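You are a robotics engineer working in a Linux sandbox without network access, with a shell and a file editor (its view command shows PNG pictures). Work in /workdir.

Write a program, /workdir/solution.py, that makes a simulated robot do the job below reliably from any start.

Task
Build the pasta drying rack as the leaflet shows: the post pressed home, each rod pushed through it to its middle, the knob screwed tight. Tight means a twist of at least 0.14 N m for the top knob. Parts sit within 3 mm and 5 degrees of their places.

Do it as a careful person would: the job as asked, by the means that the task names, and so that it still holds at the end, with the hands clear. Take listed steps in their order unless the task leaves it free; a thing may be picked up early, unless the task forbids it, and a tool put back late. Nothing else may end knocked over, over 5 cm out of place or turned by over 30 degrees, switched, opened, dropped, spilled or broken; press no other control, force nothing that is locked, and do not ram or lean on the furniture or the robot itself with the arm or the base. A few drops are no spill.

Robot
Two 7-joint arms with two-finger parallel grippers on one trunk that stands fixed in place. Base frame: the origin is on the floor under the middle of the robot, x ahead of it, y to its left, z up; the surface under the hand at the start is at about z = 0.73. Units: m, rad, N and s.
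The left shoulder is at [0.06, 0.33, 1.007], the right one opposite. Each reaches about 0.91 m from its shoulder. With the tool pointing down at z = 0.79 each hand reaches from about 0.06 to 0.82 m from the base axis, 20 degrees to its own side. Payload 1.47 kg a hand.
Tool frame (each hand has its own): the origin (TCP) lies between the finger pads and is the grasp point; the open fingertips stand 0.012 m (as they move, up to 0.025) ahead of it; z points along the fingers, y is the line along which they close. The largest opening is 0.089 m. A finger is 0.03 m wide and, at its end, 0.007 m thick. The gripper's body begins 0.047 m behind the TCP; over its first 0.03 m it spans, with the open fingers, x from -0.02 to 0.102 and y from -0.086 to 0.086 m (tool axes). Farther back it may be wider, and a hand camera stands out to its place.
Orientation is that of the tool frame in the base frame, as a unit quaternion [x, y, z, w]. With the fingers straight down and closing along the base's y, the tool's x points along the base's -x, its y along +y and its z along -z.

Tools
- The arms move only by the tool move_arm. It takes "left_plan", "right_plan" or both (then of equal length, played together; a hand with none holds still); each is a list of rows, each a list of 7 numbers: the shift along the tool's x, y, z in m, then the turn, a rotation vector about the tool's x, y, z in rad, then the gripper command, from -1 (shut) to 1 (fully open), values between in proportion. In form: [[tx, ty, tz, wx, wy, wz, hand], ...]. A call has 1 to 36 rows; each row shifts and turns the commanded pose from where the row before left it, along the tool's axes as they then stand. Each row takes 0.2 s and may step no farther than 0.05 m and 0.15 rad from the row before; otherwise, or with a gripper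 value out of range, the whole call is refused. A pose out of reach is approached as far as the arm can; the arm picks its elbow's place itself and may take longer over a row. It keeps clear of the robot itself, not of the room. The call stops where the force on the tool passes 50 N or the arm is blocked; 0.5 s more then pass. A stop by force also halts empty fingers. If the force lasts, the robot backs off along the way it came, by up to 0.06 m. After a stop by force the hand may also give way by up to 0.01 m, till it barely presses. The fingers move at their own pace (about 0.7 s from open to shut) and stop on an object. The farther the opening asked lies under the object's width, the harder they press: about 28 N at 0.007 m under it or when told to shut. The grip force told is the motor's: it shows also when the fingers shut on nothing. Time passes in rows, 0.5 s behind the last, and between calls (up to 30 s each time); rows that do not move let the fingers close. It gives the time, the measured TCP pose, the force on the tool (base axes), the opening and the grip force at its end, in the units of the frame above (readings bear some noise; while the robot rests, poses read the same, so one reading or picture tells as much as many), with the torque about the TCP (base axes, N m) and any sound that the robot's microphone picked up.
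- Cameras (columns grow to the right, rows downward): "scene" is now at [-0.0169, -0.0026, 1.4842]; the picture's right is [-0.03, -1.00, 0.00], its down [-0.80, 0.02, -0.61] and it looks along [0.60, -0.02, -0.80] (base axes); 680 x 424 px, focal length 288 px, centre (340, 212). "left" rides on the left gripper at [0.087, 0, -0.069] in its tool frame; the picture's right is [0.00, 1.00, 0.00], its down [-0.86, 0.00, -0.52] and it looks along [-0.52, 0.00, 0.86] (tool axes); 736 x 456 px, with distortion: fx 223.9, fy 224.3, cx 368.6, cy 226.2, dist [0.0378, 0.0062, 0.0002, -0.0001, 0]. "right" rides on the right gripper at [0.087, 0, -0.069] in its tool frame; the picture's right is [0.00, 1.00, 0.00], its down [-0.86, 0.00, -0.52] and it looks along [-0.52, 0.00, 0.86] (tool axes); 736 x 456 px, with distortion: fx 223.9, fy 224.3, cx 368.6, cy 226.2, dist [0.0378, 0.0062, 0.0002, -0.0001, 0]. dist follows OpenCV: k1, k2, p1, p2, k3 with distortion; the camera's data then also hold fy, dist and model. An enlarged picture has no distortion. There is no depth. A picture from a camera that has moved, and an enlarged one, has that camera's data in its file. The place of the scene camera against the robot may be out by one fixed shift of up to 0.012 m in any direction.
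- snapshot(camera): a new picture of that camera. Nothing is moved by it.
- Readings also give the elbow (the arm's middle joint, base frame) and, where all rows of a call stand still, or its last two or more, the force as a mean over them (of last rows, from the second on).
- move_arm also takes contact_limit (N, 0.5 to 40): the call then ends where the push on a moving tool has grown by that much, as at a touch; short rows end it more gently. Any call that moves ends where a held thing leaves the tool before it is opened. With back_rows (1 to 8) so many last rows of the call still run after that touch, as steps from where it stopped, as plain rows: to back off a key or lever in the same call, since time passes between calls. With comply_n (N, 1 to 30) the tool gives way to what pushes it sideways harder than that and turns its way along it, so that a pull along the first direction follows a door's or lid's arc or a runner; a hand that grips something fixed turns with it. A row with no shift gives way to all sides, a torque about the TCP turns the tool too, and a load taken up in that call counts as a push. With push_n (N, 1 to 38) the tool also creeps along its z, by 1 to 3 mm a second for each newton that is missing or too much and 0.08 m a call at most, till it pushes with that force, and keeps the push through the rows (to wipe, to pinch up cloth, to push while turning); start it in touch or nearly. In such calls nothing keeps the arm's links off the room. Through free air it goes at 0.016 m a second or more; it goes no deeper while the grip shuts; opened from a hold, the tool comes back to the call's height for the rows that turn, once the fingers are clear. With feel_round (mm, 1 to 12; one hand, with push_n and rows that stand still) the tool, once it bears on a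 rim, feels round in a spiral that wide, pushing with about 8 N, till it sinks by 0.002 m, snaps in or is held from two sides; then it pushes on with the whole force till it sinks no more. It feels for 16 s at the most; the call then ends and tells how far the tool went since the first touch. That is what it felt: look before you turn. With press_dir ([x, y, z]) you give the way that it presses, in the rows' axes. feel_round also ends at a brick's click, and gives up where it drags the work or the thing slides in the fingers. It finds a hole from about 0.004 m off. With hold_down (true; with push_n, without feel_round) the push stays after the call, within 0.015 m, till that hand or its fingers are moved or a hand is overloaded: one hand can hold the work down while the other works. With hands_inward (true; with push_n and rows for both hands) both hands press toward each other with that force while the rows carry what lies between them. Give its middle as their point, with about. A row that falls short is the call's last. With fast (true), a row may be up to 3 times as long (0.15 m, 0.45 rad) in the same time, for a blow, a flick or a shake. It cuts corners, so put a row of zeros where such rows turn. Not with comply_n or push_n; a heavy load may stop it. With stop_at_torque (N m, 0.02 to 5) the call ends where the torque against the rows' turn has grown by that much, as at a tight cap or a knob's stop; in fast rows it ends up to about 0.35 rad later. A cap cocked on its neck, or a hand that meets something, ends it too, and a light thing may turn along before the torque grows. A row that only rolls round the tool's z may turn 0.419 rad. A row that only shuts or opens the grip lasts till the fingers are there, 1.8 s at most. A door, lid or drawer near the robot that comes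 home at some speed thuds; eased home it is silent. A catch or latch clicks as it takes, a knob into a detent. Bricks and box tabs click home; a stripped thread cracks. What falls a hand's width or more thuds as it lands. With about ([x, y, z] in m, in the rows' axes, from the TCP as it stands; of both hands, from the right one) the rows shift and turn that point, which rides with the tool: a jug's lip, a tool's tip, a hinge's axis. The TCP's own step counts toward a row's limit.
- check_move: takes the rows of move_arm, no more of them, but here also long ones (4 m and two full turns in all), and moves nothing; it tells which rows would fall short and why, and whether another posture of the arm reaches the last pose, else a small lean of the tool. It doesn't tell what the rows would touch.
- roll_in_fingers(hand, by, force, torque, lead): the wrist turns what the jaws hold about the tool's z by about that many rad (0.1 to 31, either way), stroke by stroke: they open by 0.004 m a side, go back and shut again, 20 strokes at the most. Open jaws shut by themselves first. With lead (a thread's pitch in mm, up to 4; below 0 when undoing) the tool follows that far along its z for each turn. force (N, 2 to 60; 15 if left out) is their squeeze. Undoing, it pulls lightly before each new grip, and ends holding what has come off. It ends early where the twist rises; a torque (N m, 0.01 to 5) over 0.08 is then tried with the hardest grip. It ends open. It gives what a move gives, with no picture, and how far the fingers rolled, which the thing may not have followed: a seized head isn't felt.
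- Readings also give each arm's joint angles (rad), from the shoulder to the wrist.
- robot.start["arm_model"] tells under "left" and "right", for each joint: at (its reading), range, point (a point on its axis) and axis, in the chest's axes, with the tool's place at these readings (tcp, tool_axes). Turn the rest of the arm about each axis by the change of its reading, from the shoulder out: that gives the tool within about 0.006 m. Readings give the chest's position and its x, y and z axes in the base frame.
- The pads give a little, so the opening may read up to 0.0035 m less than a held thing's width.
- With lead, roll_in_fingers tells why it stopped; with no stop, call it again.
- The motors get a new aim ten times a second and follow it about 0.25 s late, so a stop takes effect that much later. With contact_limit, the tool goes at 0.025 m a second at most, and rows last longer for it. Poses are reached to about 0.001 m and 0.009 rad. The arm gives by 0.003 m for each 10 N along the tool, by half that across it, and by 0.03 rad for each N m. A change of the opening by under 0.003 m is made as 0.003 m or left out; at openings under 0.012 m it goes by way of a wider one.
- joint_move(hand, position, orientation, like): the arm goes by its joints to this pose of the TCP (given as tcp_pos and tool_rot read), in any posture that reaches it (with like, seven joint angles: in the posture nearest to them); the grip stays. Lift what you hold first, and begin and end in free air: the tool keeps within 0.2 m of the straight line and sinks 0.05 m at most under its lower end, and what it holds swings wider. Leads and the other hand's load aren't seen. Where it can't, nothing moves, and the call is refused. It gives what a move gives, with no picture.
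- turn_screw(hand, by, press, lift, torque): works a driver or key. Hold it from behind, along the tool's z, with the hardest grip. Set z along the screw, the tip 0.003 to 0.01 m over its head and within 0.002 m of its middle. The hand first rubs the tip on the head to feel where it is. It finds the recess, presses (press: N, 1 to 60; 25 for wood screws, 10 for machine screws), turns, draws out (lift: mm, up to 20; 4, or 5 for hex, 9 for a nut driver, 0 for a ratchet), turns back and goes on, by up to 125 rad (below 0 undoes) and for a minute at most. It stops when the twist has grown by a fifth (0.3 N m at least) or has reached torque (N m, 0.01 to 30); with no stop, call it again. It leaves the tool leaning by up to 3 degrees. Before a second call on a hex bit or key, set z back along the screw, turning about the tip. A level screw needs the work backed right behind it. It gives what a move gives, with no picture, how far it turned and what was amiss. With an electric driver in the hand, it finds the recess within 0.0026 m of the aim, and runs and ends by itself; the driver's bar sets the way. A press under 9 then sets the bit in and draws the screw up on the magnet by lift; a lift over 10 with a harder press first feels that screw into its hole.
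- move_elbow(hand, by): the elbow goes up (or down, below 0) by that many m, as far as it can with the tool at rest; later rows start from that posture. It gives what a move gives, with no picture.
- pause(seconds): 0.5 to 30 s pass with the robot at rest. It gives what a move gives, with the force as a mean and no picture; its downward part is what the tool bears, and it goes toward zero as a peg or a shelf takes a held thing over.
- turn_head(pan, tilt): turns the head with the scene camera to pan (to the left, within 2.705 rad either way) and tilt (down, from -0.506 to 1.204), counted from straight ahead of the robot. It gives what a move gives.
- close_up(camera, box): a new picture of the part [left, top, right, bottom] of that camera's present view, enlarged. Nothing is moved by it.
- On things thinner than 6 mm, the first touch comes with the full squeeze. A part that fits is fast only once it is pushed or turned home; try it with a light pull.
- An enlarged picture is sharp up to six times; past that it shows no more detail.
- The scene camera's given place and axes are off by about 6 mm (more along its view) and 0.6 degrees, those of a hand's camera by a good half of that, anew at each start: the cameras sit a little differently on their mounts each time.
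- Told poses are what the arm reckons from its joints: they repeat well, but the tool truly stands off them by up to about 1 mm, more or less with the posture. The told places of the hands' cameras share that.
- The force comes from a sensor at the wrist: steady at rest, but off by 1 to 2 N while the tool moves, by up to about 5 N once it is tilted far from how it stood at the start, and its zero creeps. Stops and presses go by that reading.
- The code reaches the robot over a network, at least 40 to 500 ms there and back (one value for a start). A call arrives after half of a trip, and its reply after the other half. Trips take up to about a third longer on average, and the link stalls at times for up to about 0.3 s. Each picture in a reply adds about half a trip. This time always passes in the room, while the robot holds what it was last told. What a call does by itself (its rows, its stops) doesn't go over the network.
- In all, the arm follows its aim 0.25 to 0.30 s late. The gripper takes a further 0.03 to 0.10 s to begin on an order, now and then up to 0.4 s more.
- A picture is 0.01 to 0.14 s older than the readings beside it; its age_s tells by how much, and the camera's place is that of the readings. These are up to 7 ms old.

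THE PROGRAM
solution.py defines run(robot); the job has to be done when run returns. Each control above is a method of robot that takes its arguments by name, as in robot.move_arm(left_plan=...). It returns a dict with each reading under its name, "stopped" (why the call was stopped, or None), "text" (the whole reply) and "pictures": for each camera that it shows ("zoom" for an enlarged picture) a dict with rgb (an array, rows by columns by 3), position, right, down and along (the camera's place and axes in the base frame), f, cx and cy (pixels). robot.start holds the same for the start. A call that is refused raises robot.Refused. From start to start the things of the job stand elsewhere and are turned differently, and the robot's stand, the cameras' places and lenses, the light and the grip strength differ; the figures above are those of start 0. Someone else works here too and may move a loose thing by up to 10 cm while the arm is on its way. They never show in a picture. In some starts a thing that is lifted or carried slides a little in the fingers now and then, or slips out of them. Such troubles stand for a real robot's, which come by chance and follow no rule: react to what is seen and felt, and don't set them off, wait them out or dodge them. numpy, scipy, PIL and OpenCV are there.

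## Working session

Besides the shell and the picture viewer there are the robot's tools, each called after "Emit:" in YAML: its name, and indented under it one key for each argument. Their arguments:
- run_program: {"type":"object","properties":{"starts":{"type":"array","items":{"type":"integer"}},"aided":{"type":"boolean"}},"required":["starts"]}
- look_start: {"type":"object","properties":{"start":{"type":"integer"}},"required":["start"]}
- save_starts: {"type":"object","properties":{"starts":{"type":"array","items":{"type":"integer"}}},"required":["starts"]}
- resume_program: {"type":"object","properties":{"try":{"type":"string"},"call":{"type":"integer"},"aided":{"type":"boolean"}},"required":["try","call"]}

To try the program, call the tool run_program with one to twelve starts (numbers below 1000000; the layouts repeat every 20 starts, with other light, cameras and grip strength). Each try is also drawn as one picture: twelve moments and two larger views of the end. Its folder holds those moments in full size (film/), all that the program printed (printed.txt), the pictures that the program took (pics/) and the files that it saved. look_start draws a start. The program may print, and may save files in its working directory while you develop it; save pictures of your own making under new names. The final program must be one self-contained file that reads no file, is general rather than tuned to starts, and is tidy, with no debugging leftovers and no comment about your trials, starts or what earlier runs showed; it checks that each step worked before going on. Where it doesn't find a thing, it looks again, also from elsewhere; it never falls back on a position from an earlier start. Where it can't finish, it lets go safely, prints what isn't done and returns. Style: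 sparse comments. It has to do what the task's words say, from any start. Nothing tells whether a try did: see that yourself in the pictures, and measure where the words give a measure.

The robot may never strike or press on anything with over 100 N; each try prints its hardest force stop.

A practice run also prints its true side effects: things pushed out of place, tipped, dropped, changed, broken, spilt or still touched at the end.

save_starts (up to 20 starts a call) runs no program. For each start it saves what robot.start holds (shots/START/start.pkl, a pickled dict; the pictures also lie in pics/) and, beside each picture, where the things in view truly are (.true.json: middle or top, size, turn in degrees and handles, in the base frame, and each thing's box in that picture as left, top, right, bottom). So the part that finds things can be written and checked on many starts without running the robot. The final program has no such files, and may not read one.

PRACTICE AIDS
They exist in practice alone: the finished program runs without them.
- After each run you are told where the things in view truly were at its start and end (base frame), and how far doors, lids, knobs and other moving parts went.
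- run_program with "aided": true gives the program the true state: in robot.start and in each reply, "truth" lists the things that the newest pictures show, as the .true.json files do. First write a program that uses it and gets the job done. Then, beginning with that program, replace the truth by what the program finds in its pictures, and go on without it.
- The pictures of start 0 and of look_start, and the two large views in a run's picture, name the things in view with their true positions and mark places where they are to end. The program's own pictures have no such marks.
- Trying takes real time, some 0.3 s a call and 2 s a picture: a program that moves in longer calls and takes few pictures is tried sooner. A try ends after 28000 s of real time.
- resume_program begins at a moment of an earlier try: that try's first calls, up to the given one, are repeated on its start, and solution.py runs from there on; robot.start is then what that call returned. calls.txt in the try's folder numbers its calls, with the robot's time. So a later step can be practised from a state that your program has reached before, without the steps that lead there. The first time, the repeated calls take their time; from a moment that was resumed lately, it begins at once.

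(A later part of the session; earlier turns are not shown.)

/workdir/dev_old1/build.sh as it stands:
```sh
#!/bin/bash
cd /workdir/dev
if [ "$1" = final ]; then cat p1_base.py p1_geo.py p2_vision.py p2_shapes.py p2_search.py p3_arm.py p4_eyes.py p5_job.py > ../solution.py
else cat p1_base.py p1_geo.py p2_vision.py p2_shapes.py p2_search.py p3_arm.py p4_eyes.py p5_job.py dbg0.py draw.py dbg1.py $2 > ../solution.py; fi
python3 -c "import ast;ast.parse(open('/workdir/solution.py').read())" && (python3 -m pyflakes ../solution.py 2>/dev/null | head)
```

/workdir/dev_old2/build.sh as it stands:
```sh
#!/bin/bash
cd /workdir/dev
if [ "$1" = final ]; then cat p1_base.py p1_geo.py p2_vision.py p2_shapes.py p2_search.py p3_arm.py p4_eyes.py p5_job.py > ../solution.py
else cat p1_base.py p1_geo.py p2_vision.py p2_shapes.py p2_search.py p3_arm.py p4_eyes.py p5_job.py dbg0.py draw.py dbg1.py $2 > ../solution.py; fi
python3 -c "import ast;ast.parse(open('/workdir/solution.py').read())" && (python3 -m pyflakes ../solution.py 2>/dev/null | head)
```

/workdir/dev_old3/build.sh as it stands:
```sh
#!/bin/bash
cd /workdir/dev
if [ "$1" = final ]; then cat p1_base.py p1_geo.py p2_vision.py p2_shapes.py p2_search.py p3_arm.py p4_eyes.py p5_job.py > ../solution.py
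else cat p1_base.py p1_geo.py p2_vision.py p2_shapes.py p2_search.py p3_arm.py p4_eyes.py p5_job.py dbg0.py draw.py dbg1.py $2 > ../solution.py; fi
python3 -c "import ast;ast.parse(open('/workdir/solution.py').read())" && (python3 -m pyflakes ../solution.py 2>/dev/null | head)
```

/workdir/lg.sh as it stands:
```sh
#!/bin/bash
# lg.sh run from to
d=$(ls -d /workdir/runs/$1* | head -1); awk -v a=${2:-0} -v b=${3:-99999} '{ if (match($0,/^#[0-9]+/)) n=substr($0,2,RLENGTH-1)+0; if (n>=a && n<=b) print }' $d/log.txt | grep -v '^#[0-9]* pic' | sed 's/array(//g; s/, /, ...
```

```bash
cd /workdir; grep -n "TEST DROP\|== step\|TROUBLE" runs/023_start21/log.txt | head -40; ./lg.sh 023_start39 60 175 230 | grep -v ' check ok' | cut -c1-230 | head -110
```

```text
1:== step 0 lay the lower foot after call 0 cpu 1 wall 0
83:== step 1 fit the cross foot after call 66 cpu 6 wall 120
103:  TEST DROP cross foot 0.04695913312165352
241:  TROUBLE in pick no cross foot could be picked up
396:  TROUBLE in travel the right hand fell short by 0.319 m (stopped in row 9 (right hand): the held thing left the tool; the commanded pose is now the measured one)
460:  TROUBLE in in_hand the cross foot has slipped
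579:  TROUBLE in in_hand the cross foot has slipped
#60 t=84.0 R n=13 p=[0.4902,-0.0352,0.845] F=[0.0,-0.1,-0.1] T=[0.02,-0.01,-0.01] op=0.0887/0.1 q=[2.8,-0.4,-2.2,2.2,-0.5,0.6,0.4] ey=-0.33 
#62 check right hand would fall short: row 3 (row 3: joint 1 at its end (1 is at the shoulder); short by 0.041 m and 0.524 rad; another posture of the arm reaches the last pose) 3
#64 t=87.3 R n=11 p=[0.4438,0.0537,0.8657] F=[-0.3,-0.6,0.1] T=[0.1,-0.04,0.05] op=0.0887/0.0 q=[3.1,-1.0,-1.7,1.9,-1.4,1.6,2.3] ey=-0.30 
 choice 1 of 2
#67 t=90.2 R n=9 p=[0.5287,0.016,0.8493] F=[-0.1,0.2,0.0] T=[-0.04,-0.01,0.0] op=0.0887/0.0 q=[2.8,-1.3,-1.6,1.6,-1.1,1.4,2.2] ey=-0.39 
#70 t=95.2 R n=20 p=[0.3896,-0.4507,1.0493] F=[-0.2,-0.1,0.2] T=[0.02,-0.04,0.01] op=0.0887/0.0 q=[1.6,-1.6,-0.7,2.1,-1.1,2.3,0.8] ey=-0.62 
#71 t=96.9 joint_move R n=0 p=[0.39,-0.4502,1.05] F=[-0.3,0.1,0.1] T=[0.0,-0.05,0.0] op=0.0887/0.1 q=[0.9,-0.8,-0.8,2.2,-0.6,1.5,0.2] ey=-0.49 
 calib [542.22 3.22 729.9 0.02 -0.03 174.72] {'left': [ 2.19, 2.27,-0.49,-0.18, 0.19,-0.42]),'right': [-3.02,-2.1 ,-2.09,-0.11,-0.61, 0.01]),'scene': [ 0.61,-13.72, 3.21, -0.7 , 0.16, 0.1 ])}
 calib [0.97,0.97,0.94,0.97,0.97,0.96,0.97,0.92,0.96,0.97,0.95]
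== step 1 fit the cross foot after call 72 cpu 6 wall 117
 recognise cross foot head [ 0.6457 -0.4226 0.7488] axis [ 0.01 -0.06 1. ] share 0.92
#76 t=101.5 R n=7 p=[0.5805,-0.375,0.9247] F=[-0.5,-0.5,0.1] T=[0.08,-0.08,0.02] op=0.0887/0.0 q=[1.1,0.1,-1.1,2.2,-0.1,0.6,0.7] ey=-0.30 
 recognise cross foot hand [ 0.643 -0.4163 0.7507] axis [-0.01 -0.08 1. ] share 0.97
 examine cross foot ([ 643.12,-415.16, 735.75, 1.19, -5.78, 140.17]),[ 0.643 ,-0.4163, 0.7507]))
#80 t=104.6 R n=4 p=[0.6079,-0.3933,0.8352] F=[0.0,-0.1,-0.1] T=[0.02,0.0,-0.01] op=0.0887/0.0 q=[0.5,0.5,-0.7,1.9,0.6,0.9,0.2] ey=-0.27 
#82 t=108.4 R n=4 contact_limit=6 p=[0.6095,-0.388,0.7661] F=[-0.1,-0.2,0.0] T=[0.01,-0.03,0.0] op=0.0887/0.1 q=[0.5,0.7,-0.7,1.9,0.7,0.8,0.1] ey=-0.26 
#83 t=110.4 R n=1 p=[0.6095,-0.3881,0.7659] F=[-0.06,-0.26,0.17] T=[0.03,0.0,0.01] op=0.0461/28.0 q=[0.5,0.7,-0.7,1.9,0.7,0.8,0.1] ey=-0.26 
 take True [ 608.29 -388.76 764.78 -165.58 59.87 1.79]
 d005 take [[0.97],[0.96]]
 held [ 44.53 1.22 28.09 0.25 179.98 0.01]
#84 t=111.7 R n=3 p=[0.6112,-0.4013,0.8694] F=[-0.1,0.2,-1.8] T=[0.05,0.03,0.0] op=0.0461/27.7 q=[0.5,0.5,-0.8,1.8,0.5,1.0,0.4] ey=-0.27 
 TEST DROP cross foot 0.09767361666096275
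#85 t=113.0 R n=1 p=[0.6113,-0.4025,0.8701] F=[-0.03,0.02,-0.49] T=[0.0,0.0,0.0] op=0.0615/0.1 q=[0.5,0.5,-0.8,1.8,0.5,1.0,0.4] ey=-0.27 
#86 t=114.2 R n=1 p=[0.6112,-0.4024,0.8699] F=[-0.02,0.03,-0.03] T=[-0.01,-0.02,0.0] op=0.0/23.0 q=[0.5,0.5,-0.8,1.8,0.5,1.0,0.4] ey=-0.27 
#87 t=115.4 pause L n=0 seconds=0.5 p=[0.3903,0.4499,1.0499] F=[0.03,0.18,0.05] T=[-0.05,-0.02,0.0] op=0.0887/0.1 q=[0.8,-0.7,-0.8,2.2,-0.5,1.5,0.2] ey=0.48 
#87 t=115.4 pause R n=0 seconds=0.5 p=[0.6112,-0.4025,0.8699] F=[-0.03,0.03,-0.03] T=[0.0,-0.02,0.0] op=0.0/22.8 q=[0.5,0.5,-0.8,1.8,0.5,1.0,0.4] ey=-0.27 
#88 t=116.5 pause L n=0 seconds=0.5 p=[0.3903,0.4499,1.0499] F=[0.05,0.16,0.05] T=[-0.04,0.0,0.0] op=0.0887/0.0 q=[0.8,-0.7,-0.8,2.2,-0.5,1.5,0.2] ey=0.48 
#88 t=116.5 pause R n=0 seconds=0.5 p=[0.6112,-0.4025,0.8699] F=[-0.04,0.04,-0.05] T=[0.0,0.0,0.01] op=0.0/22.4 q=[0.5,0.5,-0.8,1.8,0.5,1.0,0.4] ey=-0.27 
#89 t=117.8 R n=1 p=[0.6112,-0.4025,0.8699] F=[-0.03,0.04,-0.06] T=[0.0,-0.03,0.0] op=0.0201/0.1 q=[0.5,0.5,-0.8,1.8,0.5,1.0,0.4] ey=-0.27 
#90 t=118.8 R n=2 p=[0.6106,-0.4067,0.9297] F=[-0.3,0.3,-0.5] T=[-0.03,-0.05,0.0] op=0.0201/0.0 q=[0.6,0.5,-0.9,1.7,0.5,1.2,0.4] ey=-0.28 
#92 t=121.8 R n=11 p=[0.3895,-0.4485,1.0494] F=[0.2,0.2,-0.1] T=[-0.01,0.03,0.01] op=0.0201/0.1 q=[0.6,-0.6,-0.7,2.2,-0.4,1.4,0.1] ey=-0.44 
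#93 t=123.0 joint_move R n=0 p=[0.3896,-0.4498,1.0497] F=[0.0,0.2,0.0] T=[-0.02,0.0,0.0] op=0.0201/0.0 q=[0.9,-0.8,-0.8,2.2,-0.6,1.5,0.2] ey=-0.49 
 find rack [542.31 3.21 729.79 -0.05 0.03 174.68]
 d006 rack [[0.95]]
 recognise cross foot head [ 0.5899 -0.4924 0.7543] axis [-0. 0.07 1. ] share 0.36
 d007
#98 t=126.7 R n=6 p=[0.5143,-0.4891,0.9323] F=[0.0,-0.2,0.0] T=[0.05,-0.02,0.0] op=0.0887/0.0 q=[1.1,-0.6,-1.4,2.3,-0.8,0.8,0.3] ey=-0.49 
 recognise cross foot hand [ 0.5875 -0.4901 0.7564] axis [0.01 0.08 1. ] share 0.72
 d008
 examine cross foot ([ 587.29,-491.3 , 741.47, 0.73, 6.8 , 172.91]),[ 0.5875,-0.4901, 0.7564]))
#102 t=129.8 R n=4 p=[0.544,-0.4788,0.8385] F=[0.0,-0.1,0.1] T=[0.02,0.0,0.0] op=0.0887/0.1 q=[1.8,-0.6,-2.0,2.0,-0.8,1.0,0.4] ey=-0.50 
#105 t=131.9 R n=5 p=[0.5123,-0.484,0.9339] F=[-0.1,-0.2,0.0] T=[0.05,-0.02,0.01] op=0.0887/0.1 q=[1.1,-0.5,-1.3,2.3,-0.7,0.8,0.3] ey=-0.47 
 recognise cross foot hand [ 0.5873 -0.4898 0.7565] axis [-0.01 -0.09 1. ] share 0.68
 d009
 examine cross foot ([ 587.48,-488.52, 741.52, -0.43, -7.49, 172.91]),[ 0.5873,-0.4898, 0.7565]))
#109 t=134.9 R n=4 p=[0.5427,-0.4924,0.8386] F=[0.1,-0.1,0.1] T=[0.01,0.0,0.0] op=0.0887/0.2 q=[1.7,-0.7,-2.0,2.0,-0.7,1.0,0.2] ey=-0.52 
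#112 t=137.0 R n=5 p=[0.5119,-0.4835,0.9343] F=[0.0,-0.4,-0.3] T=[0.06,-0.02,0.01] op=0.0887/0.0 q=[1.0,-0.5,-1.3,2.3,-0.7,0.7,0.2] ey=-0.46 
 recognise cross foot hand [ 0.5875 -0.4902 0.7567] axis [0.01 0.08 1. ] share 0.42
 d010
 recognise cross foot hand [ 0.4629 -0.4327 0.7495] axis [0.12 0.1 0.99] share 0.10
 d011
 examine cross foot None
#117 t=141.4 R n=9 p=[0.3996,-0.3804,1.07] F=[-0.1,-0.5,-0.2] T=[0.09,-0.04,0.02] op=0.0887/0.1 q=[0.7,-1.0,-0.6,2.5,-0.7,1.2,0.4] ey=-0.50 
 recognise cross foot head [ 0.5817 -0.4855 0.7705] axis [0.05 0.26 0.97] share 0.72
 d012
#121 t=144.7 R n=6 p=[0.506,-0.48,0.9482] F=[0.2,-0.5,0.0] T=[0.08,0.01,0.0] op=0.0887/0.1 q=[1.0,-0.5,-1.2,2.3,-0.7,0.8,0.3] ey=-0.47 
 recognise cross foot hand [ 0.5867 -0.4902 0.7566] axis [-0.02 -0.06 1. ] share 0.74
 d013
 examine cross foot ([ 587.01,-489.28, 741.61, -1.37, -5.21, 173.02]),[ 0.5867,-0.4902, 0.7566]))
#125 t=147.7 R n=4 p=[0.5405,-0.4897,0.8385] F=[0.0,-0.1,-0.2] T=[0.02,-0.01,0.0] op=0.0887/0.0 q=[1.7,-0.6,-2.0,2.0,-0.7,0.9,0.2] ey=-0.51 
#128 t=149.7 R n=5 p=[0.5117,-0.484,0.9342] F=[0.0,-0.3,-0.2] T=[0.05,-0.02,0.0] op=0.0887/0.1 q=[1.0,-0.5,-1.3,2.3,-0.6,0.7,0.2] ey=-0.46 
 recognise cross foot hand [ 0.5873 -0.49 0.7562] axis [-0.01 -0.09 1. ] share 0.39
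 d014
 recognise cross foot hand [ 0.457 -0.4288 0.7467] axis [0.13 0.12 0.99] share 0.19
 d015
 examine cross foot None
#133 t=153.7 R n=7 p=[0.5201,-0.5,1.0705] F=[0.1,-0.5,0.0] T=[0.09,0.0,0.02] op=0.0887/0.0 q=[0.9,-0.7,-1.0,2.1,-0.6,1.0,0.1] ey=-0.48 
 recognise cross foot head [ 0.5869 -0.4899 0.7563] axis [-0.01 0.05 1. ] share 0.75
#137 t=156.9 R n=5 p=[0.5107,-0.4846,0.9335] F=[0.1,-0.4,0.0] T=[0.06,0.0,0.0] op=0.0887/0.1 q=[1.0,-0.5,-1.3,2.3,-0.6,0.7,0.2] ey=-0.46 
 recognise cross foot hand [ 0.5874 -0.4896 0.7574] axis [-0.03 -0.14 0.99] share 0.39
 d016
 recognise cross foot hand [ 0.4539 -0.4234 0.7495] axis [0.14 0.11 0.98] share 0.13
 d017
 examine cross foot None
#142 t=162.6 R n=15 p=[0.2801,-0.2505,1.0698] F=[0.1,-0.6,-0.2] T=[0.11,-0.01,0.02] op=0.0887/0.0 q=[0.7,-1.3,-0.1,2.7,-0.4,1.4,0.7] ey=-0.51 
 recognise cross foot head [ 0.5561 -0.4882 0.7421] axis [0.01 0.01 1. ] share 0.44
 d018
#146 t=167.0 R n=11 p=[0.4811,-0.4829,0.9195] F=[0.7,-0.6,-0.2] T=[0.1,0.08,0.02] op=0.0887/0.0 q=[0.9,-0.6,-1.2,2.4,-0.7,0.7,0.3] ey=-0.47 
 recognise cross foot hand [ 0.5852 -0.4885 0.7425] axis [ 0.04 -0.13 0.99] share 0.80
 examine cross foot ([ 584.6 ,-486.57, 727.59, 4.12, -10.68, 172.69]),[ 0.5852,-0.4885, 0.7425]))
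#150 t=170.1 R n=4 p=[0.5443,-0.4939,0.8263] F=[0.2,-0.1,-0.1] T=[0.03,0.02,0.0] op=0.0887/0.0 q=[1.8,-0.7,-2.0,1.9,-0.6,1.0,0.2] ey=-0.53 
#152 t=173.8 R n=4 contact_limit=6 p=[0.5416,-0.4851,0.7584] F=[0.2,-0.1,0.0] T=[0.03,0.03,0.01] op=0.0887/0.1 q=[1.9,-0.8,-2.1,2.0,-0.7,0.9,0.3] ey=-0.54 
#153 t=175.8 R n=1 p=[0.5414,-0.4856,0.76] F=[-0.06,-0.51,1.51] T=[-0.04,0.2,0.02] op=0.0461/27.9 q=[1.9,-0.8,-2.1,2.0,-0.7,0.9,0.3] ey=-0.54 
 take True [ 540.83 -484.85 758.7 -172.12 10.18 4.56]
 d019 take [[0.77],[0.6]]
 held [ 44.4 -0.59 28.46 0.01 179.95 0.27]
#155 t=182.0 R n=27 p=[0.5398,-0.0417,0.8081] F=[0.3,-0.1,-1.6] T=[-0.05,0.04,0.0] op=0.0461/27.4 q=[2.7,-0.9,-2.0,1.8,-1.0,1.1,-0.3] ey=-0.38 
 in hand [ 3.88 -0.42 2.92 0.72 -1.51 0.39]
 d020 inhand [[0.66]]
#157 t=184.1 R n=4 contact_limit=8 p=[0.5402,-0.0391,0.7899] F=[0.2,0.08,-1.76] T=[-0.08,0.05,0.0] op=0.0461/26.9 q=[2.8,-1.0,-2.0,1.8,-1.0,1.1,-0.3] ey=-0.38 
#158 t=185.3 R n=3 contact_limit=8 p=[0.5404,-0.0382,0.7904] F=[0.2,0.08,-1.69] T=[-0.09,0.05,0.0] op=0.0461/27.4 q=[2.8,-1.0,-2.0,1.8,-1.0,1.1,-0.3] ey=-0.38 
#159 t=186.6 R n=3 contact_limit=8 p=[0.5395,-0.0382,0.79] F=[0.1,-0.06,-1.65] T=[-0.06,0.03,0.0] op=0.0461/27.5 q=[2.7,-1.0,-2.0,1.8,-1.0,1.1,-0.3] ey=-0.38 
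 trim [-0.3 0.11 0.21 -0.11 0.23 0.43]
 sight: held moved [-4.75 0.71 4.14 -0.38 1.24 -0.67] rack [541.62 3.31 730.05 -0.07 -0.09 174.76]
 d021 sight [[0.9,0.57],[0.84,0.64]]
#162 t=189.1 R n=5 contact_limit=8 p=[0.5381,-0.0414,0.7708] F=[0.31,-0.19,-1.31] T=[-0.06,0.03,-0.01] op=0.0461/27.8 q=[2.8,-1.0,-2.0,1.8,-1.0,1.1,-0.3] ey=-0.38 
#163 t=190.3 R n=3 contact_limit=8 p=[0.5377,-0.0424,0.771] F=[0.51,0.3,-0.07] T=[-0.03,0.09,-0.03] op=0.0461/27.3 q=[2.8,-1.0,-2.0,1.8,-1.0,1.1,-0.3] ey=-0.38 
#164 t=191.6 R n=3 contact_limit=8 p=[0.5378,-0.0422,0.7711] F=[-0.22,-0.51,2.41] T=[0.02,0.12,0.02] op=0.0461/27.8 q=[2.8,-1.0,-2.0,1.8,-1.0,1.1,-0.3] ey=-0.38 
 trim [-0.14 -0.27 -0.84 0.12 -0.3 -0.03]
 sight: held moved [0.21 0.37 0.57 0.43 0.18 0.03] rack [541.95 3.38 730.12 0.02 -0.14 174.87]
 d022 sight [[0.92,0.6],[0.91,0.6]]
#167 t=193.4 R n=3 contact_limit=8 p=[0.538,-0.0422,0.771] F=[-1.26,-1.42,4.43] T=[0.02,-0.08,0.0] op=0.0461/27.5 q=[2.8,-1.0,-2.0,1.8,-1.0,1.1,-0.3] ey=-0.38 
#168 t=194.7 R n=3 contact_limit=8 p=[0.5392,-0.0413,0.7708] F=[-1.99,-3.21,8.37] T=[0.09,-0.2,-0.01] op=0.0461/27.4 q=[2.8,-1.0,-2.0,1.8,-1.0,1.1,-0.3] ey=-0.38 
#169 t=196.0 R n=3 contact_limit=8 p=[0.5393,-0.0413,0.7707] F=[-1.82,-2.89,11.0] T=[0.15,0.05,-0.01] op=0.0461/27.6 q=[2.8,-1.0,-2.0,1.8,-1.0,1.1,-0.3] ey=-0.38 
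#170 t=197.2 R n=3 contact_limit=8 p=[0.5392,-0.0412,0.7703] F=[-0.51,-2.81,11.83] T=[0.15,-0.23,-0.04] op=0.0461/27.3 q=[2.8,-1.0,-2.0,1.8,-1.0,1.1,-0.3] ey=-0.38 
#171 t=198.5 R n=3 contact_limit=8 p=[0.5389,-0.041,0.7699] F=[-0.23,-0.92,11.38] T=[0.19,0.13,-0.02] op=0.0461/27.5 q=[2.8,-1.0,-2.0,1.8,-1.0,1.1,-0.3] ey=-0.38 
 trim [ 0.78 0.52 -1.03 -0.36 0.16 0.05]
#172 t=199.7 R n=10 contact_limit=5 p=[0.5377,-0.0424,0.7684] F=[-0.4,-0.5,-0.7] T=[-0.07,-0.03,-0.01] op=0.0461/27.6 q=[2.8,-1.0,-2.0,1.8,-1.0,1.1,-0.3] ey=-0.38 ['stopped in row 3 (right hand): touch']
#173 t=217.0 R n=3 push_n=15 press_dir=[0. 0.02 1. ] feel_round=3 p=[0.5379,-0.0421,0.7594] F=[-0.43,-1.22,6.18] T=[0.0,-0.23,0.18] op=0.0461/27.5 q=[2.8,-1.0,-2.0,1.8,-1.1,1.1,-0.4] ey=-0.38 ['the right tool went since the first 
#174 t=219.7 R n=10 push_n=25 press_dir=[0. 0.01 1. ] p=[0.5383,-0.0407,0.7541] F=[-4.82,-4.67,20.19] T=[-0.26,-0.04,-0.1] op=0.0461/28.0 q=[2.8,-1.0,-2.0,1.8,-1.1,1.1,-0.4] ey=-0.38 
```

View /workdir/runs/023_start39/film.png

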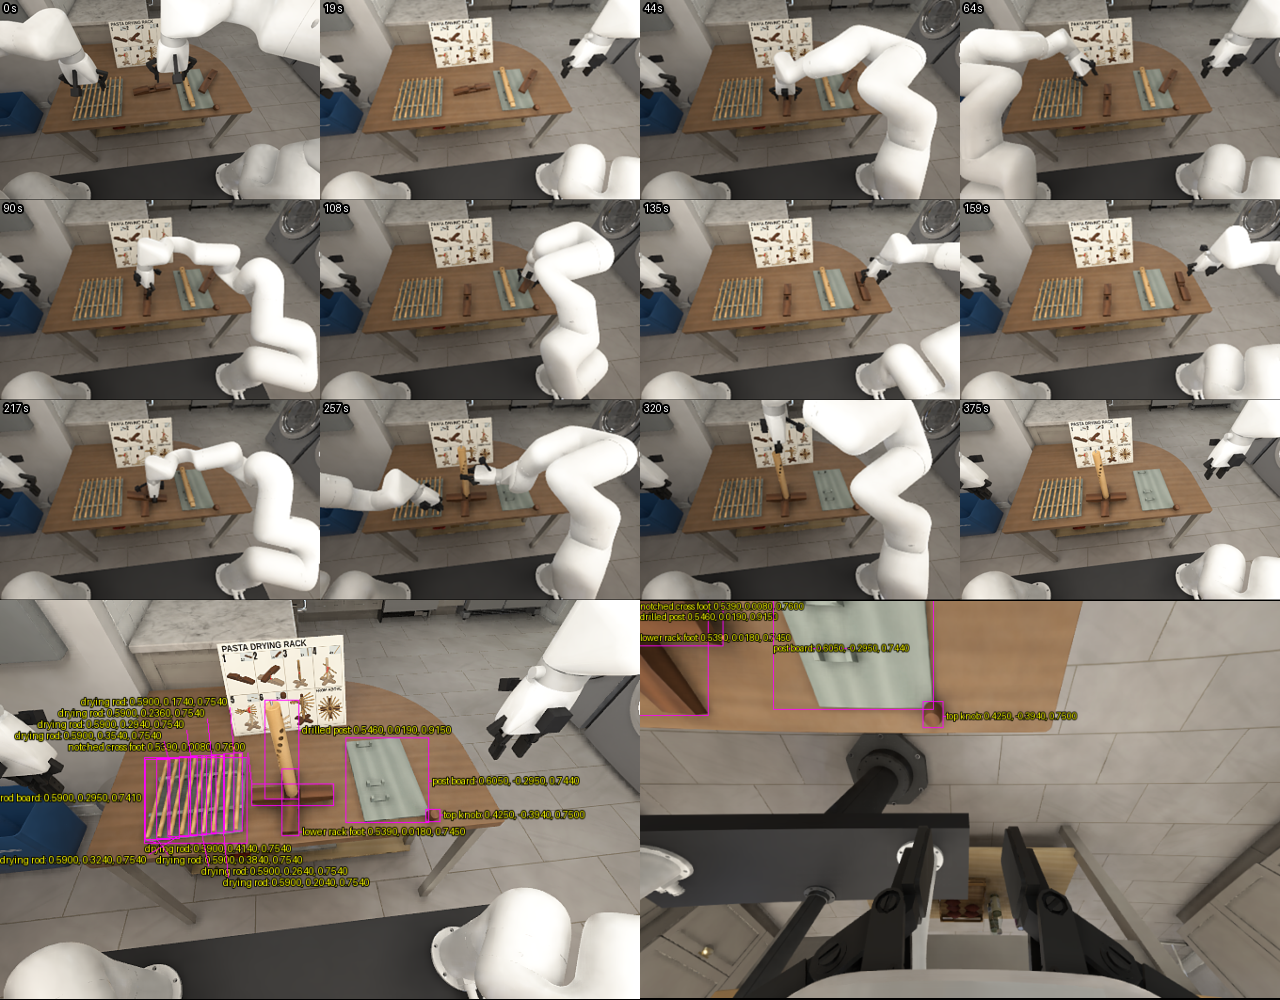

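```bash
cd /workdir; wc -l dev/p*.py; cat dev/build.sh; ls
```

```text
   95 dev/p1_base.py
   14 dev/p1_geo.py
  169 dev/p2_search.py
  147 dev/p2_shapes.py
  208 dev/p2_vision.py
  150 dev/p3_arm.py
   43 dev/p4_eyes.py
  326 dev/p5_bench.py
  493 dev/p6_job.py
 1645 total
#!/bin/bash
cd /workdir/dev
P="p1_base.py p1_geo.py p2_vision.py p2_shapes.py p2_search.py p3_arm.py p4_eyes.py p5_bench.py p6_job.py"
if [ "$1" = final ]; then cat $P > ../solution.py
else cat $P dbg0.py draw.py dbg1.py $2 > ../solution.py; fi
python3 -c "import ast;ast.parse(open('/workdir/solution.py').read())" && (python3 -m pyflakes ../solution.py 2>/dev/null | head)
dev
dev_old1
dev_old2
dev_old3
lg.sh
m.png
mont.py
pics
runs
shots
solution.py
start0
```

```bash
cd /workdir; cat dev/p1_base.py dev/p1_geo.py dev/p2_vision.py dev/p2_shapes.py
```

```text
"""Builds the pasta drying rack: feet, post, nine rods, knob."""
from contextlib import suppress
from itertools import product

import cv2
import numpy as np
from numpy.linalg import inv, norm
from scipy.spatial.distance import cdist
from scipy.spatial.transform import Rotation

PI = np.pi
EX, EY, EZ = np.eye(3)
MM = 0.001
DEG = PI / 180
FULL_OPENING = 0.089


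class Trouble(Exception):
    """A step didn't work out."""


class OutOfReach(Trouble):
    """No way was found to any of the poses asked for."""


def unit(v):
    v = np.asarray(v, float)
    return v / np.maximum(norm(v, axis=-1, keepdims=True), 1e-12)


def rot(w):
    return Rotation.from_rotvec(np.asarray(w, float)).as_matrix()


def rotvec(R):
    return Rotation.from_matrix(R).as_rotvec()


def pose(p=(0, 0, 0), R=None):
    T = np.eye(4)
    T[:3, 3] = p
    if R is not None:
        T[:3, :3] = R
    return T


def spin(w):
    return pose(R=rot(w))


def carry(T, X):
    return np.asarray(X, float) @ T[:3, :3].T + T[:3, 3]


def wrap(a, period=2 * PI):
    return (a + period / 2) % period - period / 2


def heading(v):
    return np.arctan2(v[1], v[0])


def toward(a):
    return np.stack([np.cos(a), np.sin(a), 0 * np.asarray(a)], -1)


def down(azimuth, lean=0.0):
    """Fingers down with the camera toward azimuth; lean tips the wrist to the camera's side."""
    return rot(EZ * azimuth) @ rot(EY * lean) @ np.diag([1.0, -1.0, -1.0])


def between(a, b):
    """The least rotation vector that takes direction a to b."""
    axis = np.cross(a, b)
    return unit(axis) * np.arctan2(norm(axis), np.dot(a, b))


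def levelled(T):
    return pose(T[:3, 3], rot(between(T[:3, 2], EZ)) @ T[:3, :3])


def backed(T, distance):
    """The tool pose T, drawn back along the fingers."""
    return T @ pose(-EZ * distance)


def raised(T, height):
    return pose(EZ * height) @ T


def camera_pose(pic):
    axes = np.column_stack([pic["right"], pic["down"], pic["along"]])
    return pose(pic["position"], Rotation.from_matrix(axes).as_matrix())


# The kit's dimensions; FOOT, NOTCH, MORTISE and TENON are half-widths, then the height.
FOOT = (0.12, 0.023, 0.03)
FOOT_END, FOOT_FLAT, NOTCH, BEVEL = 0.018, 0.06, 0.0237, 0.002
MORTISE = (0.0126, 0.0076)
TENON, TENON_BEVEL = (0.012, 0.007, 0.0268), 0.0025
POST_RADIUS, POST_HEIGHT, STUD_HEIGHT = 0.018, 0.3, 0.013
HOLE_RADIUS = 0.0063
HOLES = [(0.1225 + 0.01954 * k, (100 + 20 * k) * DEG) for k in range(9)]
PLAIN_HOLES = HOLES[:7] + HOLES[8:]
ROD_RADIUS, ROD_HALF = 0.006, 0.15
KNOB_RADIUS, KNOB_HEIGHT = 0.017, 0.03
KNOB_PITCH = 1.0  # mm a turn


class Frame:
    """A pose to be estimated, with how far it may lie from its first guess (own axes)."""

    def __init__(self, T, shift=0.0, turn=0.0):
        self.T, self.prior = T.copy(), T.copy()
        self.slack = np.r_[np.broadcast_to(shift, 3), np.broadcast_to(turn, 3)].astype(float)

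    def restart(self, shift=0.0, turn=0.0):
        """Takes the present estimate as the first guess."""
        self.__init__(self.T, shift, turn)
        return self


def chain(frames):
    T = np.eye(4)
    for frame in frames:
        T = T @ frame.T
    return T


def colours(rgb):
    log = np.log(cv2.GaussianBlur(rgb.astype(np.float32), (0, 0), 0.8) + 4)
    red, yellow = log[..., 0] - log[..., 1], log[..., 1] - log[..., 2]
    return np.dstack([log.mean(2), red - yellow, red + yellow])


def table_colour(rgb):
    """Brightness, hue and saturation of the bare table, the largest wooden area in view."""
    c = colours(rgb).reshape(-1, 3)
    c = c[c[:, 0] > 3.8]
    return np.median(c[c[:, 2] > np.percentile(c[:, 2], 93) - 0.15], axis=0)


def ramp(x, a, b):
    return np.clip((x - a) / (b - a), 0, 1)


def sample(image, uv):
    uv = uv.astype(np.float32)
    flat = uv.reshape(-1, uv.shape[-2], 2)
    out = cv2.remap(image, flat[..., 0], flat[..., 1], cv2.INTER_LINEAR, borderMode=cv2.BORDER_REPLICATE)
    return out.reshape(uv.shape[:-1] + image.shape[2:])


class View:
    """An undistorted picture, the frames that place its camera, what is wood in it and what blocks the sight."""

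    def __init__(self, pic, frames, table, clutter=()):
        self.frames, self.clutter = frames, list(clutter)
        self.f, self.centre = pic["f"], np.array([pic["cx"], pic["cy"]])
        self.size = np.array(pic["rgb"].shape[1::-1])
        self.rgb = cv2.GaussianBlur(pic["rgb"].astype(np.float32), (0, 0), 0.7)
        bright, hue, sat = np.moveaxis(colours(pic["rgb"]) - table.astype(np.float32), 2, 0)
        wood = ramp(sat, -0.26, -0.16)
        dark = ramp(hue + 0.12 * np.clip(sat - 0.05, 0, 0.4) + 0.04 * np.clip(-bright - 0.3, 0, 0.7), 0.025, 0.06)
        self.maps = {"dark": wood * dark, "pale": wood * ramp(-hue, 0.035, 0.07), "wood": wood, "bright": bright}

    def project(self, X):
        c = carry(inv(chain(self.frames)), X)
        depth = np.maximum(c[..., 2], 1e-3)
        return self.centre + self.f * c[..., :2] / depth[..., None], depth

    def shows(self, uv, border=2):
        return np.all((uv > border) & (uv < self.size - 1 - border), axis=-1)


class Body:
    def __init__(self, shape, *frames):
        self.shape, self.frames = shape, frames

    @property
    def T(self):
        return chain(self.frames)


def hidden(X, eye, bodies):
    """Which of the points X can't be seen from eye."""
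    ray = eye - X
    length = norm(ray, axis=1, keepdims=True)
    out = np.zeros(len(X), bool)
    for body in bodies:
        back = inv(body.T)
        start, way = carry(back, X), (ray / length) @ back[:3, :3].T
        low, high = body.shape.box
        with np.errstate(divide="ignore", invalid="ignore"):
            t = np.stack([(low - start) / way, (high - start) / way])
        near = np.maximum(np.nanmax(t.min(0), axis=1), 1.5 * MM)
        far = np.minimum(np.nanmin(t.max(0), axis=1), length[:, 0] - 0.02)
        k = np.flatnonzero((far > near) & ~out)
        t = near[k, None] + (far - near)[k, None] * np.linspace(0.02, 0.98, 20)
        out[k] = body.shape.inside(start[k, None] + t[..., None] * way[k, None]).any(1)
    return out


def in_line(X, eye, bodies):
    """Which of the points X have one of the bodies before or behind them."""
    return hidden(X + 0.4 * unit(X - eye), eye, bodies)


def find_edges(view, body, blockers, reach, rough):
    """Looks across the body's expected edges, within reach (m), for the real ones."""
    T, eye = body.T, chain(view.frames)[:3, 3]
    P, along, outward, outline = body.shape.edges(carry(inv(T), eye))
    X = carry(T, P)
    uv, depth = view.project(X)
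    keep = view.shows(uv, 4) & (depth > 0.03) & (outline | (not rough))
    keep[keep] = ~hidden(X[keep], eye, blockers)
    if rough:
        alike = [other for other in blockers if other is not body and other.shape.wood == body.shape.wood]
        keep[keep] = ~in_line(X[keep], eye, alike)
    tangent = view.project(X + along @ T[:3, :3].T * 1e-4)[0] - uv
    keep &= norm(tangent, axis=1) > 0.1e-4 * view.f / depth
    if keep.sum() < 3:
        return None
    P, X, uv, depth, tangent = P[keep], X[keep], uv[keep], depth[keep], unit(tangent[keep])
    normal = tangent[:, ::-1] * [1, -1]
    side = view.project(X + outward[keep] @ T[:3, :3].T * 1e-4)[0] - uv
    normal *= np.where(np.sum(side * normal, 1) < 0, -1, 1)[:, None]
    scale = view.f / depth
    span = np.maximum(reach * scale, 2.5)
    stride = np.maximum(span / 12, 0.5)
    across = np.arange(-18, 19) * stride[:, None]
    breadth = np.clip(0.5 * MM * scale, 0.7, 2.0)[:, None, None] * np.linspace(-1.5, 1.5, 5)[:, None]
    spots = (uv[:, None, None] + breadth[..., None] * tangent[:, None, None]
             + across[:, None, :, None] * normal[:, None, None])
    if rough:
        line = sample(view.maps[body.shape.wood], spots).mean(1)
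        total = np.cumsum(line, axis=1)
        mean = (total[:, 4:] - total[:, :-4]) / 4
        score = np.pad(mean[:, :-5] - mean[:, 5:], ((0, 0), (5, 4)))
        least = 0.3
    else:
        line = sample(view.rgb, spots).mean(1)
        change = np.pad(line[:, 2:] - line[:, :-2], ((0, 0), (1, 1), (0, 0))) / (2 * stride[:, None, None])
        tone = unit(line + 4)
        shade = np.sum(change * tone, 2)
        tint = norm(change - shade[..., None] * tone, axis=2)
        score = np.hypot(shade, 3 * tint) / (norm(line.mean(1), axis=1, keepdims=True) + 20)
        least = 0.012
    peak = (score >= np.roll(score, 1, 1)) & (score > np.roll(score, -1, 1))
    peak &= (np.abs(across) <= span[:, None]) & view.shows(spots[:, 2])
    best = np.argmax(score * peak * np.exp(-0.7 * (across / span[:, None]) ** 2), axis=1).clip(1, 35)
    k = np.arange(len(best))
    a, b, c = score[k, best - 1], score[k, best], score[k, best + 1]
    offset = across[k, best] + stride * np.clip(0.5 * (a - c) / np.minimum(a - 2 * b + c, -1e-9), -1, 1)
    weight = peak[k, best] * ramp(b, least, 2.5 * least) * ramp(sample(view.maps["wood"], spots[:, 2]).max(1), 0.1, 0.4)
    return {"P": P, "uv": uv + offset[:, None] * normal, "normal": normal, "weight": weight, "scale": scale}


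def residuals(view, body, edges):
    X = carry(body.T, edges["P"])
    uv, depth = view.project(X)
    return np.sum((uv - edges["uv"]) * edges["normal"], axis=1), X, uv, depth


def improve(found, free, noise):
    """One robust Gauss-Newton step on all free frames."""
    slot = {id(frame): 6 * i for i, frame in enumerate(free)}
    slack = np.maximum(np.concatenate([frame.slack for frame in free]), 1e-6)
    drift = [inv(frame.prior) @ frame.T for frame in free]
    H = np.diag(slack ** -2)
    g = np.concatenate([np.r_[D[:3, 3], rotvec(D[:3, :3])] for D in drift]) / slack ** 2
    for view, body, edges in found:
        r, X, uv, depth = residuals(view, body, edges)
        n = edges["normal"]
        pull = np.column_stack([n * view.f, -np.sum(n * (uv - view.centre), 1)]) / depth[:, None]
        pull = pull @ chain(view.frames)[:3, :3].T
        J = np.zeros((len(r), len(g)))
        for frames, sign in ((body.frames, 1), (view.frames, -1)):
            T = np.eye(4)
            for frame in frames:
                T = T @ frame.T
                if id(frame) in slot:
                    twist = np.hstack([pull @ T[:3, :3], np.cross(X - T[:3, 3], pull) @ T[:3, :3]])
                    J[:, slot[id(frame)]:slot[id(frame)] + 6] += sign * twist
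        sigma = np.hypot(0.5, noise * edges["scale"])
        w = edges["weight"] / (1 + (r / sigma / 1.5) ** 2) ** 2 / (2 * sigma) ** 2
        H += J.T @ (J * w[:, None])
        g += J.T @ (w * r)
    step = -slack * np.linalg.solve(H * np.outer(slack, slack), g * slack)
    for frame in free:
        s = step[slot[id(frame)]:][:6]
        frame.T = frame.T @ pose(s[:3], rot(s[3:]))


def fit(scenes, reach=8 * MM):
    """Fits bodies to pictures, from within reach (m) of their poses; scenes holds (view, bodies)."""
    frames = [f for view, bodies in scenes for part in [view, *bodies] for f in part.frames]
    free = list({id(f): f for f in frames if f.slack.any()}.values())
    stages = [(r, True) for r in reach * 0.6 ** np.r_[0, np.arange(8)] if r > 2 * MM]
    stages += [(r * MM, False) for r in (1.6, 1.2, 0.9, 0.7)]
    for span, rough in stages:
        found = [(view, body, find_edges(view, body, bodies + view.clutter, span, rough))
                 for view, bodies in scenes for body in bodies]
        found = [item for item in found if item[2]]
        for noise in (0.6, 0.35, 0.2):
            improve(found, free, noise * span)


def match(view, body, others=()):
    """The share of the body's expected edges that the view shows in their places."""
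    edges = find_edges(view, body, [body, *others, *view.clutter], 0.7 * MM, False)
    if not edges:
        return 0.0
    met = np.abs(residuals(view, body, edges)[0]) < np.hypot(1.0, 0.5 * MM * edges["scale"])
    return np.sum(met & (edges["weight"] > 0.3)) / (len(met) + 6)


def line_samples(a, b, n1, n2, gap):
    """Points on a straight edge between two faces with normals n1 and n2."""
    a, b = np.asarray(a, float), np.asarray(b, float)
    n = max(2, int(norm(b - a) / gap))
    P = a + (b - a) * ((np.arange(n) + 0.7) / (n + 0.4))[:, None]
    return np.stack(np.broadcast_arrays(P, unit(b - a), unit(n1), unit(n2)), 1)


def ring_samples(radius, z, slope1, slope2, n):
    """Points on a circle round z between two faces; slopes are the normals' elevations."""
    radial = toward((np.arange(n) + 0.5) * 2 * PI / n)
    normals = [radial * np.cos(s) + EZ * np.sin(s) for s in (slope1, slope2)]
    return np.stack([radial * radius + EZ * z, np.cross(EZ, radial), *normals], 1)


def facing(samples, eye):
    P, along, n1, n2 = np.moveaxis(samples, 1, 0)
    a, b = np.sum(unit(eye - P) * n1, 1), np.sum(unit(eye - P) * n2, 1)
    seen = (np.maximum(a, b) > 0.08) & (np.abs(a) + np.abs(b) > 0.1)
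    return P[seen], along[seen], (n1 + n2)[seen], (np.minimum(a, b) < 0)[seen]


def limbs(radius, heights, eye):
    """The two outlines of a cylinder round z."""
    half = np.arccos(min(radius / max(norm(eye[:2]), 1e-6), 1))
    radial = np.repeat(toward(heading(eye) + np.array([half, -half])), len(heights), axis=0)
    P = radial * radius + EZ * np.tile(heights, 2)[:, None]
    return P, 0 * P + EZ, radial, np.ones(len(P), bool)


def joined(*parts):
    return [np.concatenate(columns) for columns in zip(*parts)]


class Foot:
    """A half-lapped foot: x along it, z up from the middle of its sole."""
    wood = "dark"

    def __init__(self, notch_on_top):
        self.notch_on_top = notch_on_top
        L, W, H = FOOT
        self.box = np.array([[-L, -W, 0], [L, W, H]])
        if notch_on_top:
            half = [(L, 0), (L, FOOT_END), (FOOT_FLAT, H), (NOTCH + BEVEL, H), (NOTCH, H - BEVEL), (NOTCH, H / 2)]
            rim, (a, b) = H / 2, MORTISE
        else:
            half = [(NOTCH, H / 2), (NOTCH, 0), (L, 0), (L, FOOT_END), (FOOT_FLAT, H)]
            rim, (b, a) = H, MORTISE
        corners = np.array([(x, 0, z) for x, z in half] + [(-x, 0, z) for x, z in half[::-1]])
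        normals = unit(np.cross(np.roll(corners, -1, 0) - corners, -EY))
        parts = []
        for i, c in enumerate(corners):
            following = corners[(i + 1) % len(corners)]
            if norm(following - c) > 0.01:
                parts += [line_samples(c + s * W * EY, following + s * W * EY, normals[i], s * EY, 0.005) for s in (1, -1)]
            concave = abs(abs(c[0]) - NOTCH) + abs(c[2] - H / 2) < 1e-6
            if normals[i] @ normals[i - 1] < 0.5 and not concave:
                parts.append(line_samples(c - W * EY, c + W * EY, normals[i], normals[i - 1], 0.003))
        for s in (1, -1):
            parts.append(line_samples((s * a, -b, rim), (s * a, b, rim), EZ, -s * EX, 0.0015))
            parts.append(line_samples((-a, s * b, rim), (a, s * b, rim), EZ, -s * EY, 0.0015))
        self.samples = np.concatenate(parts)

    def edges(self, eye):
        P, along, outward, outline = facing(self.samples, eye)
        return P, along, outward, outline & (np.abs(P[:, 0]) > NOTCH + 2 * MM)

    def inside(self, P):
        x, y, z = np.abs(P[..., 0]), np.abs(P[..., 1]), P[..., 2]
        top = np.interp(x, [FOOT_FLAT, FOOT[0]], [FOOT[2], FOOT_END])
        notch = (x < NOTCH + 0.3 * MM) & ((z > FOOT[2] / 2 - 0.3 * MM) == self.notch_on_top)
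        a, b = MORTISE if self.notch_on_top else MORTISE[::-1]
        return (z < top - 0.2 * MM) & (z > 0) & (x < FOOT[0]) & (y < FOOT[1] - 0.2 * MM) & ~notch & ~((x < a) & (y < b))


class Post:
    """The post: z up from its shoulder, x along the wide side of its tenon."""
    wood = "pale"

    def __init__(self):
        R = POST_RADIUS
        self.box = np.array([[-R, -R, -TENON[2]], [R, R, POST_HEIGHT]])
        a, b, depth = TENON
        parts = [ring_samples(R, 0, 0, -PI / 2, 36), ring_samples(R, POST_HEIGHT, 0, PI / 2, 36)]
        for s in (1, -1):
            parts += [line_samples((s * a, t * b, -2 * MM), (s * a, t * b, 4 * MM - depth), s * EX, t * EY, 0.0015) for t in (1, -1)]
            parts.append(line_samples((TENON_BEVEL - a, s * b, -depth), (a - TENON_BEVEL, s * b, -depth), s * EY, -EZ, 0.0015))
        self.samples = np.concatenate(parts)
        t = (np.arange(20) + 0.5) * 2 * PI / 20
        side, up = HOLE_RADIUS * np.cos(t), HOLE_RADIUS * np.sin(t)
        out = np.sqrt(R ** 2 - side ** 2)
        rim = np.column_stack([out, side, up])
        rim = np.stack([rim, unit(np.column_stack([side * up / out, -up, side])), unit(rim * [1, 1, 0]), -unit(rim * [0, 1, 1])], 1)
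        self.rims = np.concatenate([rim @ rot(EZ * (angle + flip)).T + np.outer([1, 0, 0, 0], EZ * height)
                                    for height, angle in PLAIN_HOLES for flip in (0, PI)])

    def edges(self, eye):
        rims = self.rims[np.sum(unit(eye - self.rims[:, 0]) * self.rims[:, 2], 1) > 0.15]
        return joined(facing(self.samples, eye), limbs(POST_RADIUS, np.arange(0.003, POST_HEIGHT, 0.004), eye),
                      (rims[:, 0], rims[:, 1], rims[:, 3], np.zeros(len(rims), bool)))

    def inside(self, P):
        tenon = np.all(np.abs(P) < np.subtract(TENON, 0.2 * MM), axis=-1)
        return tenon | (norm(P[..., :2], axis=-1) < POST_RADIUS - 0.3 * MM) & (P[..., 2] > 0)


class Turned:
    """A round part about z with a cylinder as its second-lowest stretch; profile holds (radius, z)."""

    def __init__(self, wood, profile, gap):
        self.wood, self.profile, self.gap = wood, np.array(profile), gap
        r, z = self.profile.T
        self.box = np.array([[-r.max(), -r.max(), z[0]], [r.max(), r.max(), z[-1]]])
        slopes = np.r_[-PI / 2, np.arctan2(-np.diff(r), np.diff(z)), PI / 2]
        self.rings = [ring_samples(r[i], z[i], slopes[i], slopes[i + 1], int(r[i] / 0.00035)) for i in range(len(r))]

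    def edges(self, eye):
        parts = [facing(ring, eye) for ring in self.rings]
        parts[1:-1] = [[column[part[3]] for column in part] for part in parts[1:-1]]
        (radius, low), (_, high) = self.profile[1:3]
        return joined(*parts, limbs(radius, np.arange(low + self.gap / 2, high, self.gap), eye))

    def inside(self, P):
        r, z = self.profile.T
        return norm(P[..., :2], axis=-1) < np.interp(P[..., 2], z, r, 0, 0) - 0.3 * MM


class Gripper:
    """What a gripper hides, in its tool frame."""
    wood = None
    box = np.array([[-0.05, -0.09, -0.3], [0.05, 0.09, 0.027]])

    def __init__(self, opening):
        self.half = opening / 2
        self.tip = fingertip(opening)

    def inside(self, P):
        x, y, z = np.abs(P[..., 0]), np.abs(P[..., 1]) - self.half, P[..., 2] - self.tip
        finger = (x < 0.017) & (y > -0.0003) & (y < 0.012 + 0.6 * np.clip(-z - 0.01, 0, 0.06)) & (z < 0.002)
        return finger | (P[..., 2] < -0.045) & (x < 0.032 + 0.3 * (-0.045 - P[..., 2])) & (np.abs(P[..., 1]) < 0.06)


def fingertip(opening):
    """How far the fingertips stand ahead of the TCP."""
    return 0.025 - 0.013 * (opening / FULL_OPENING) ** 2
```

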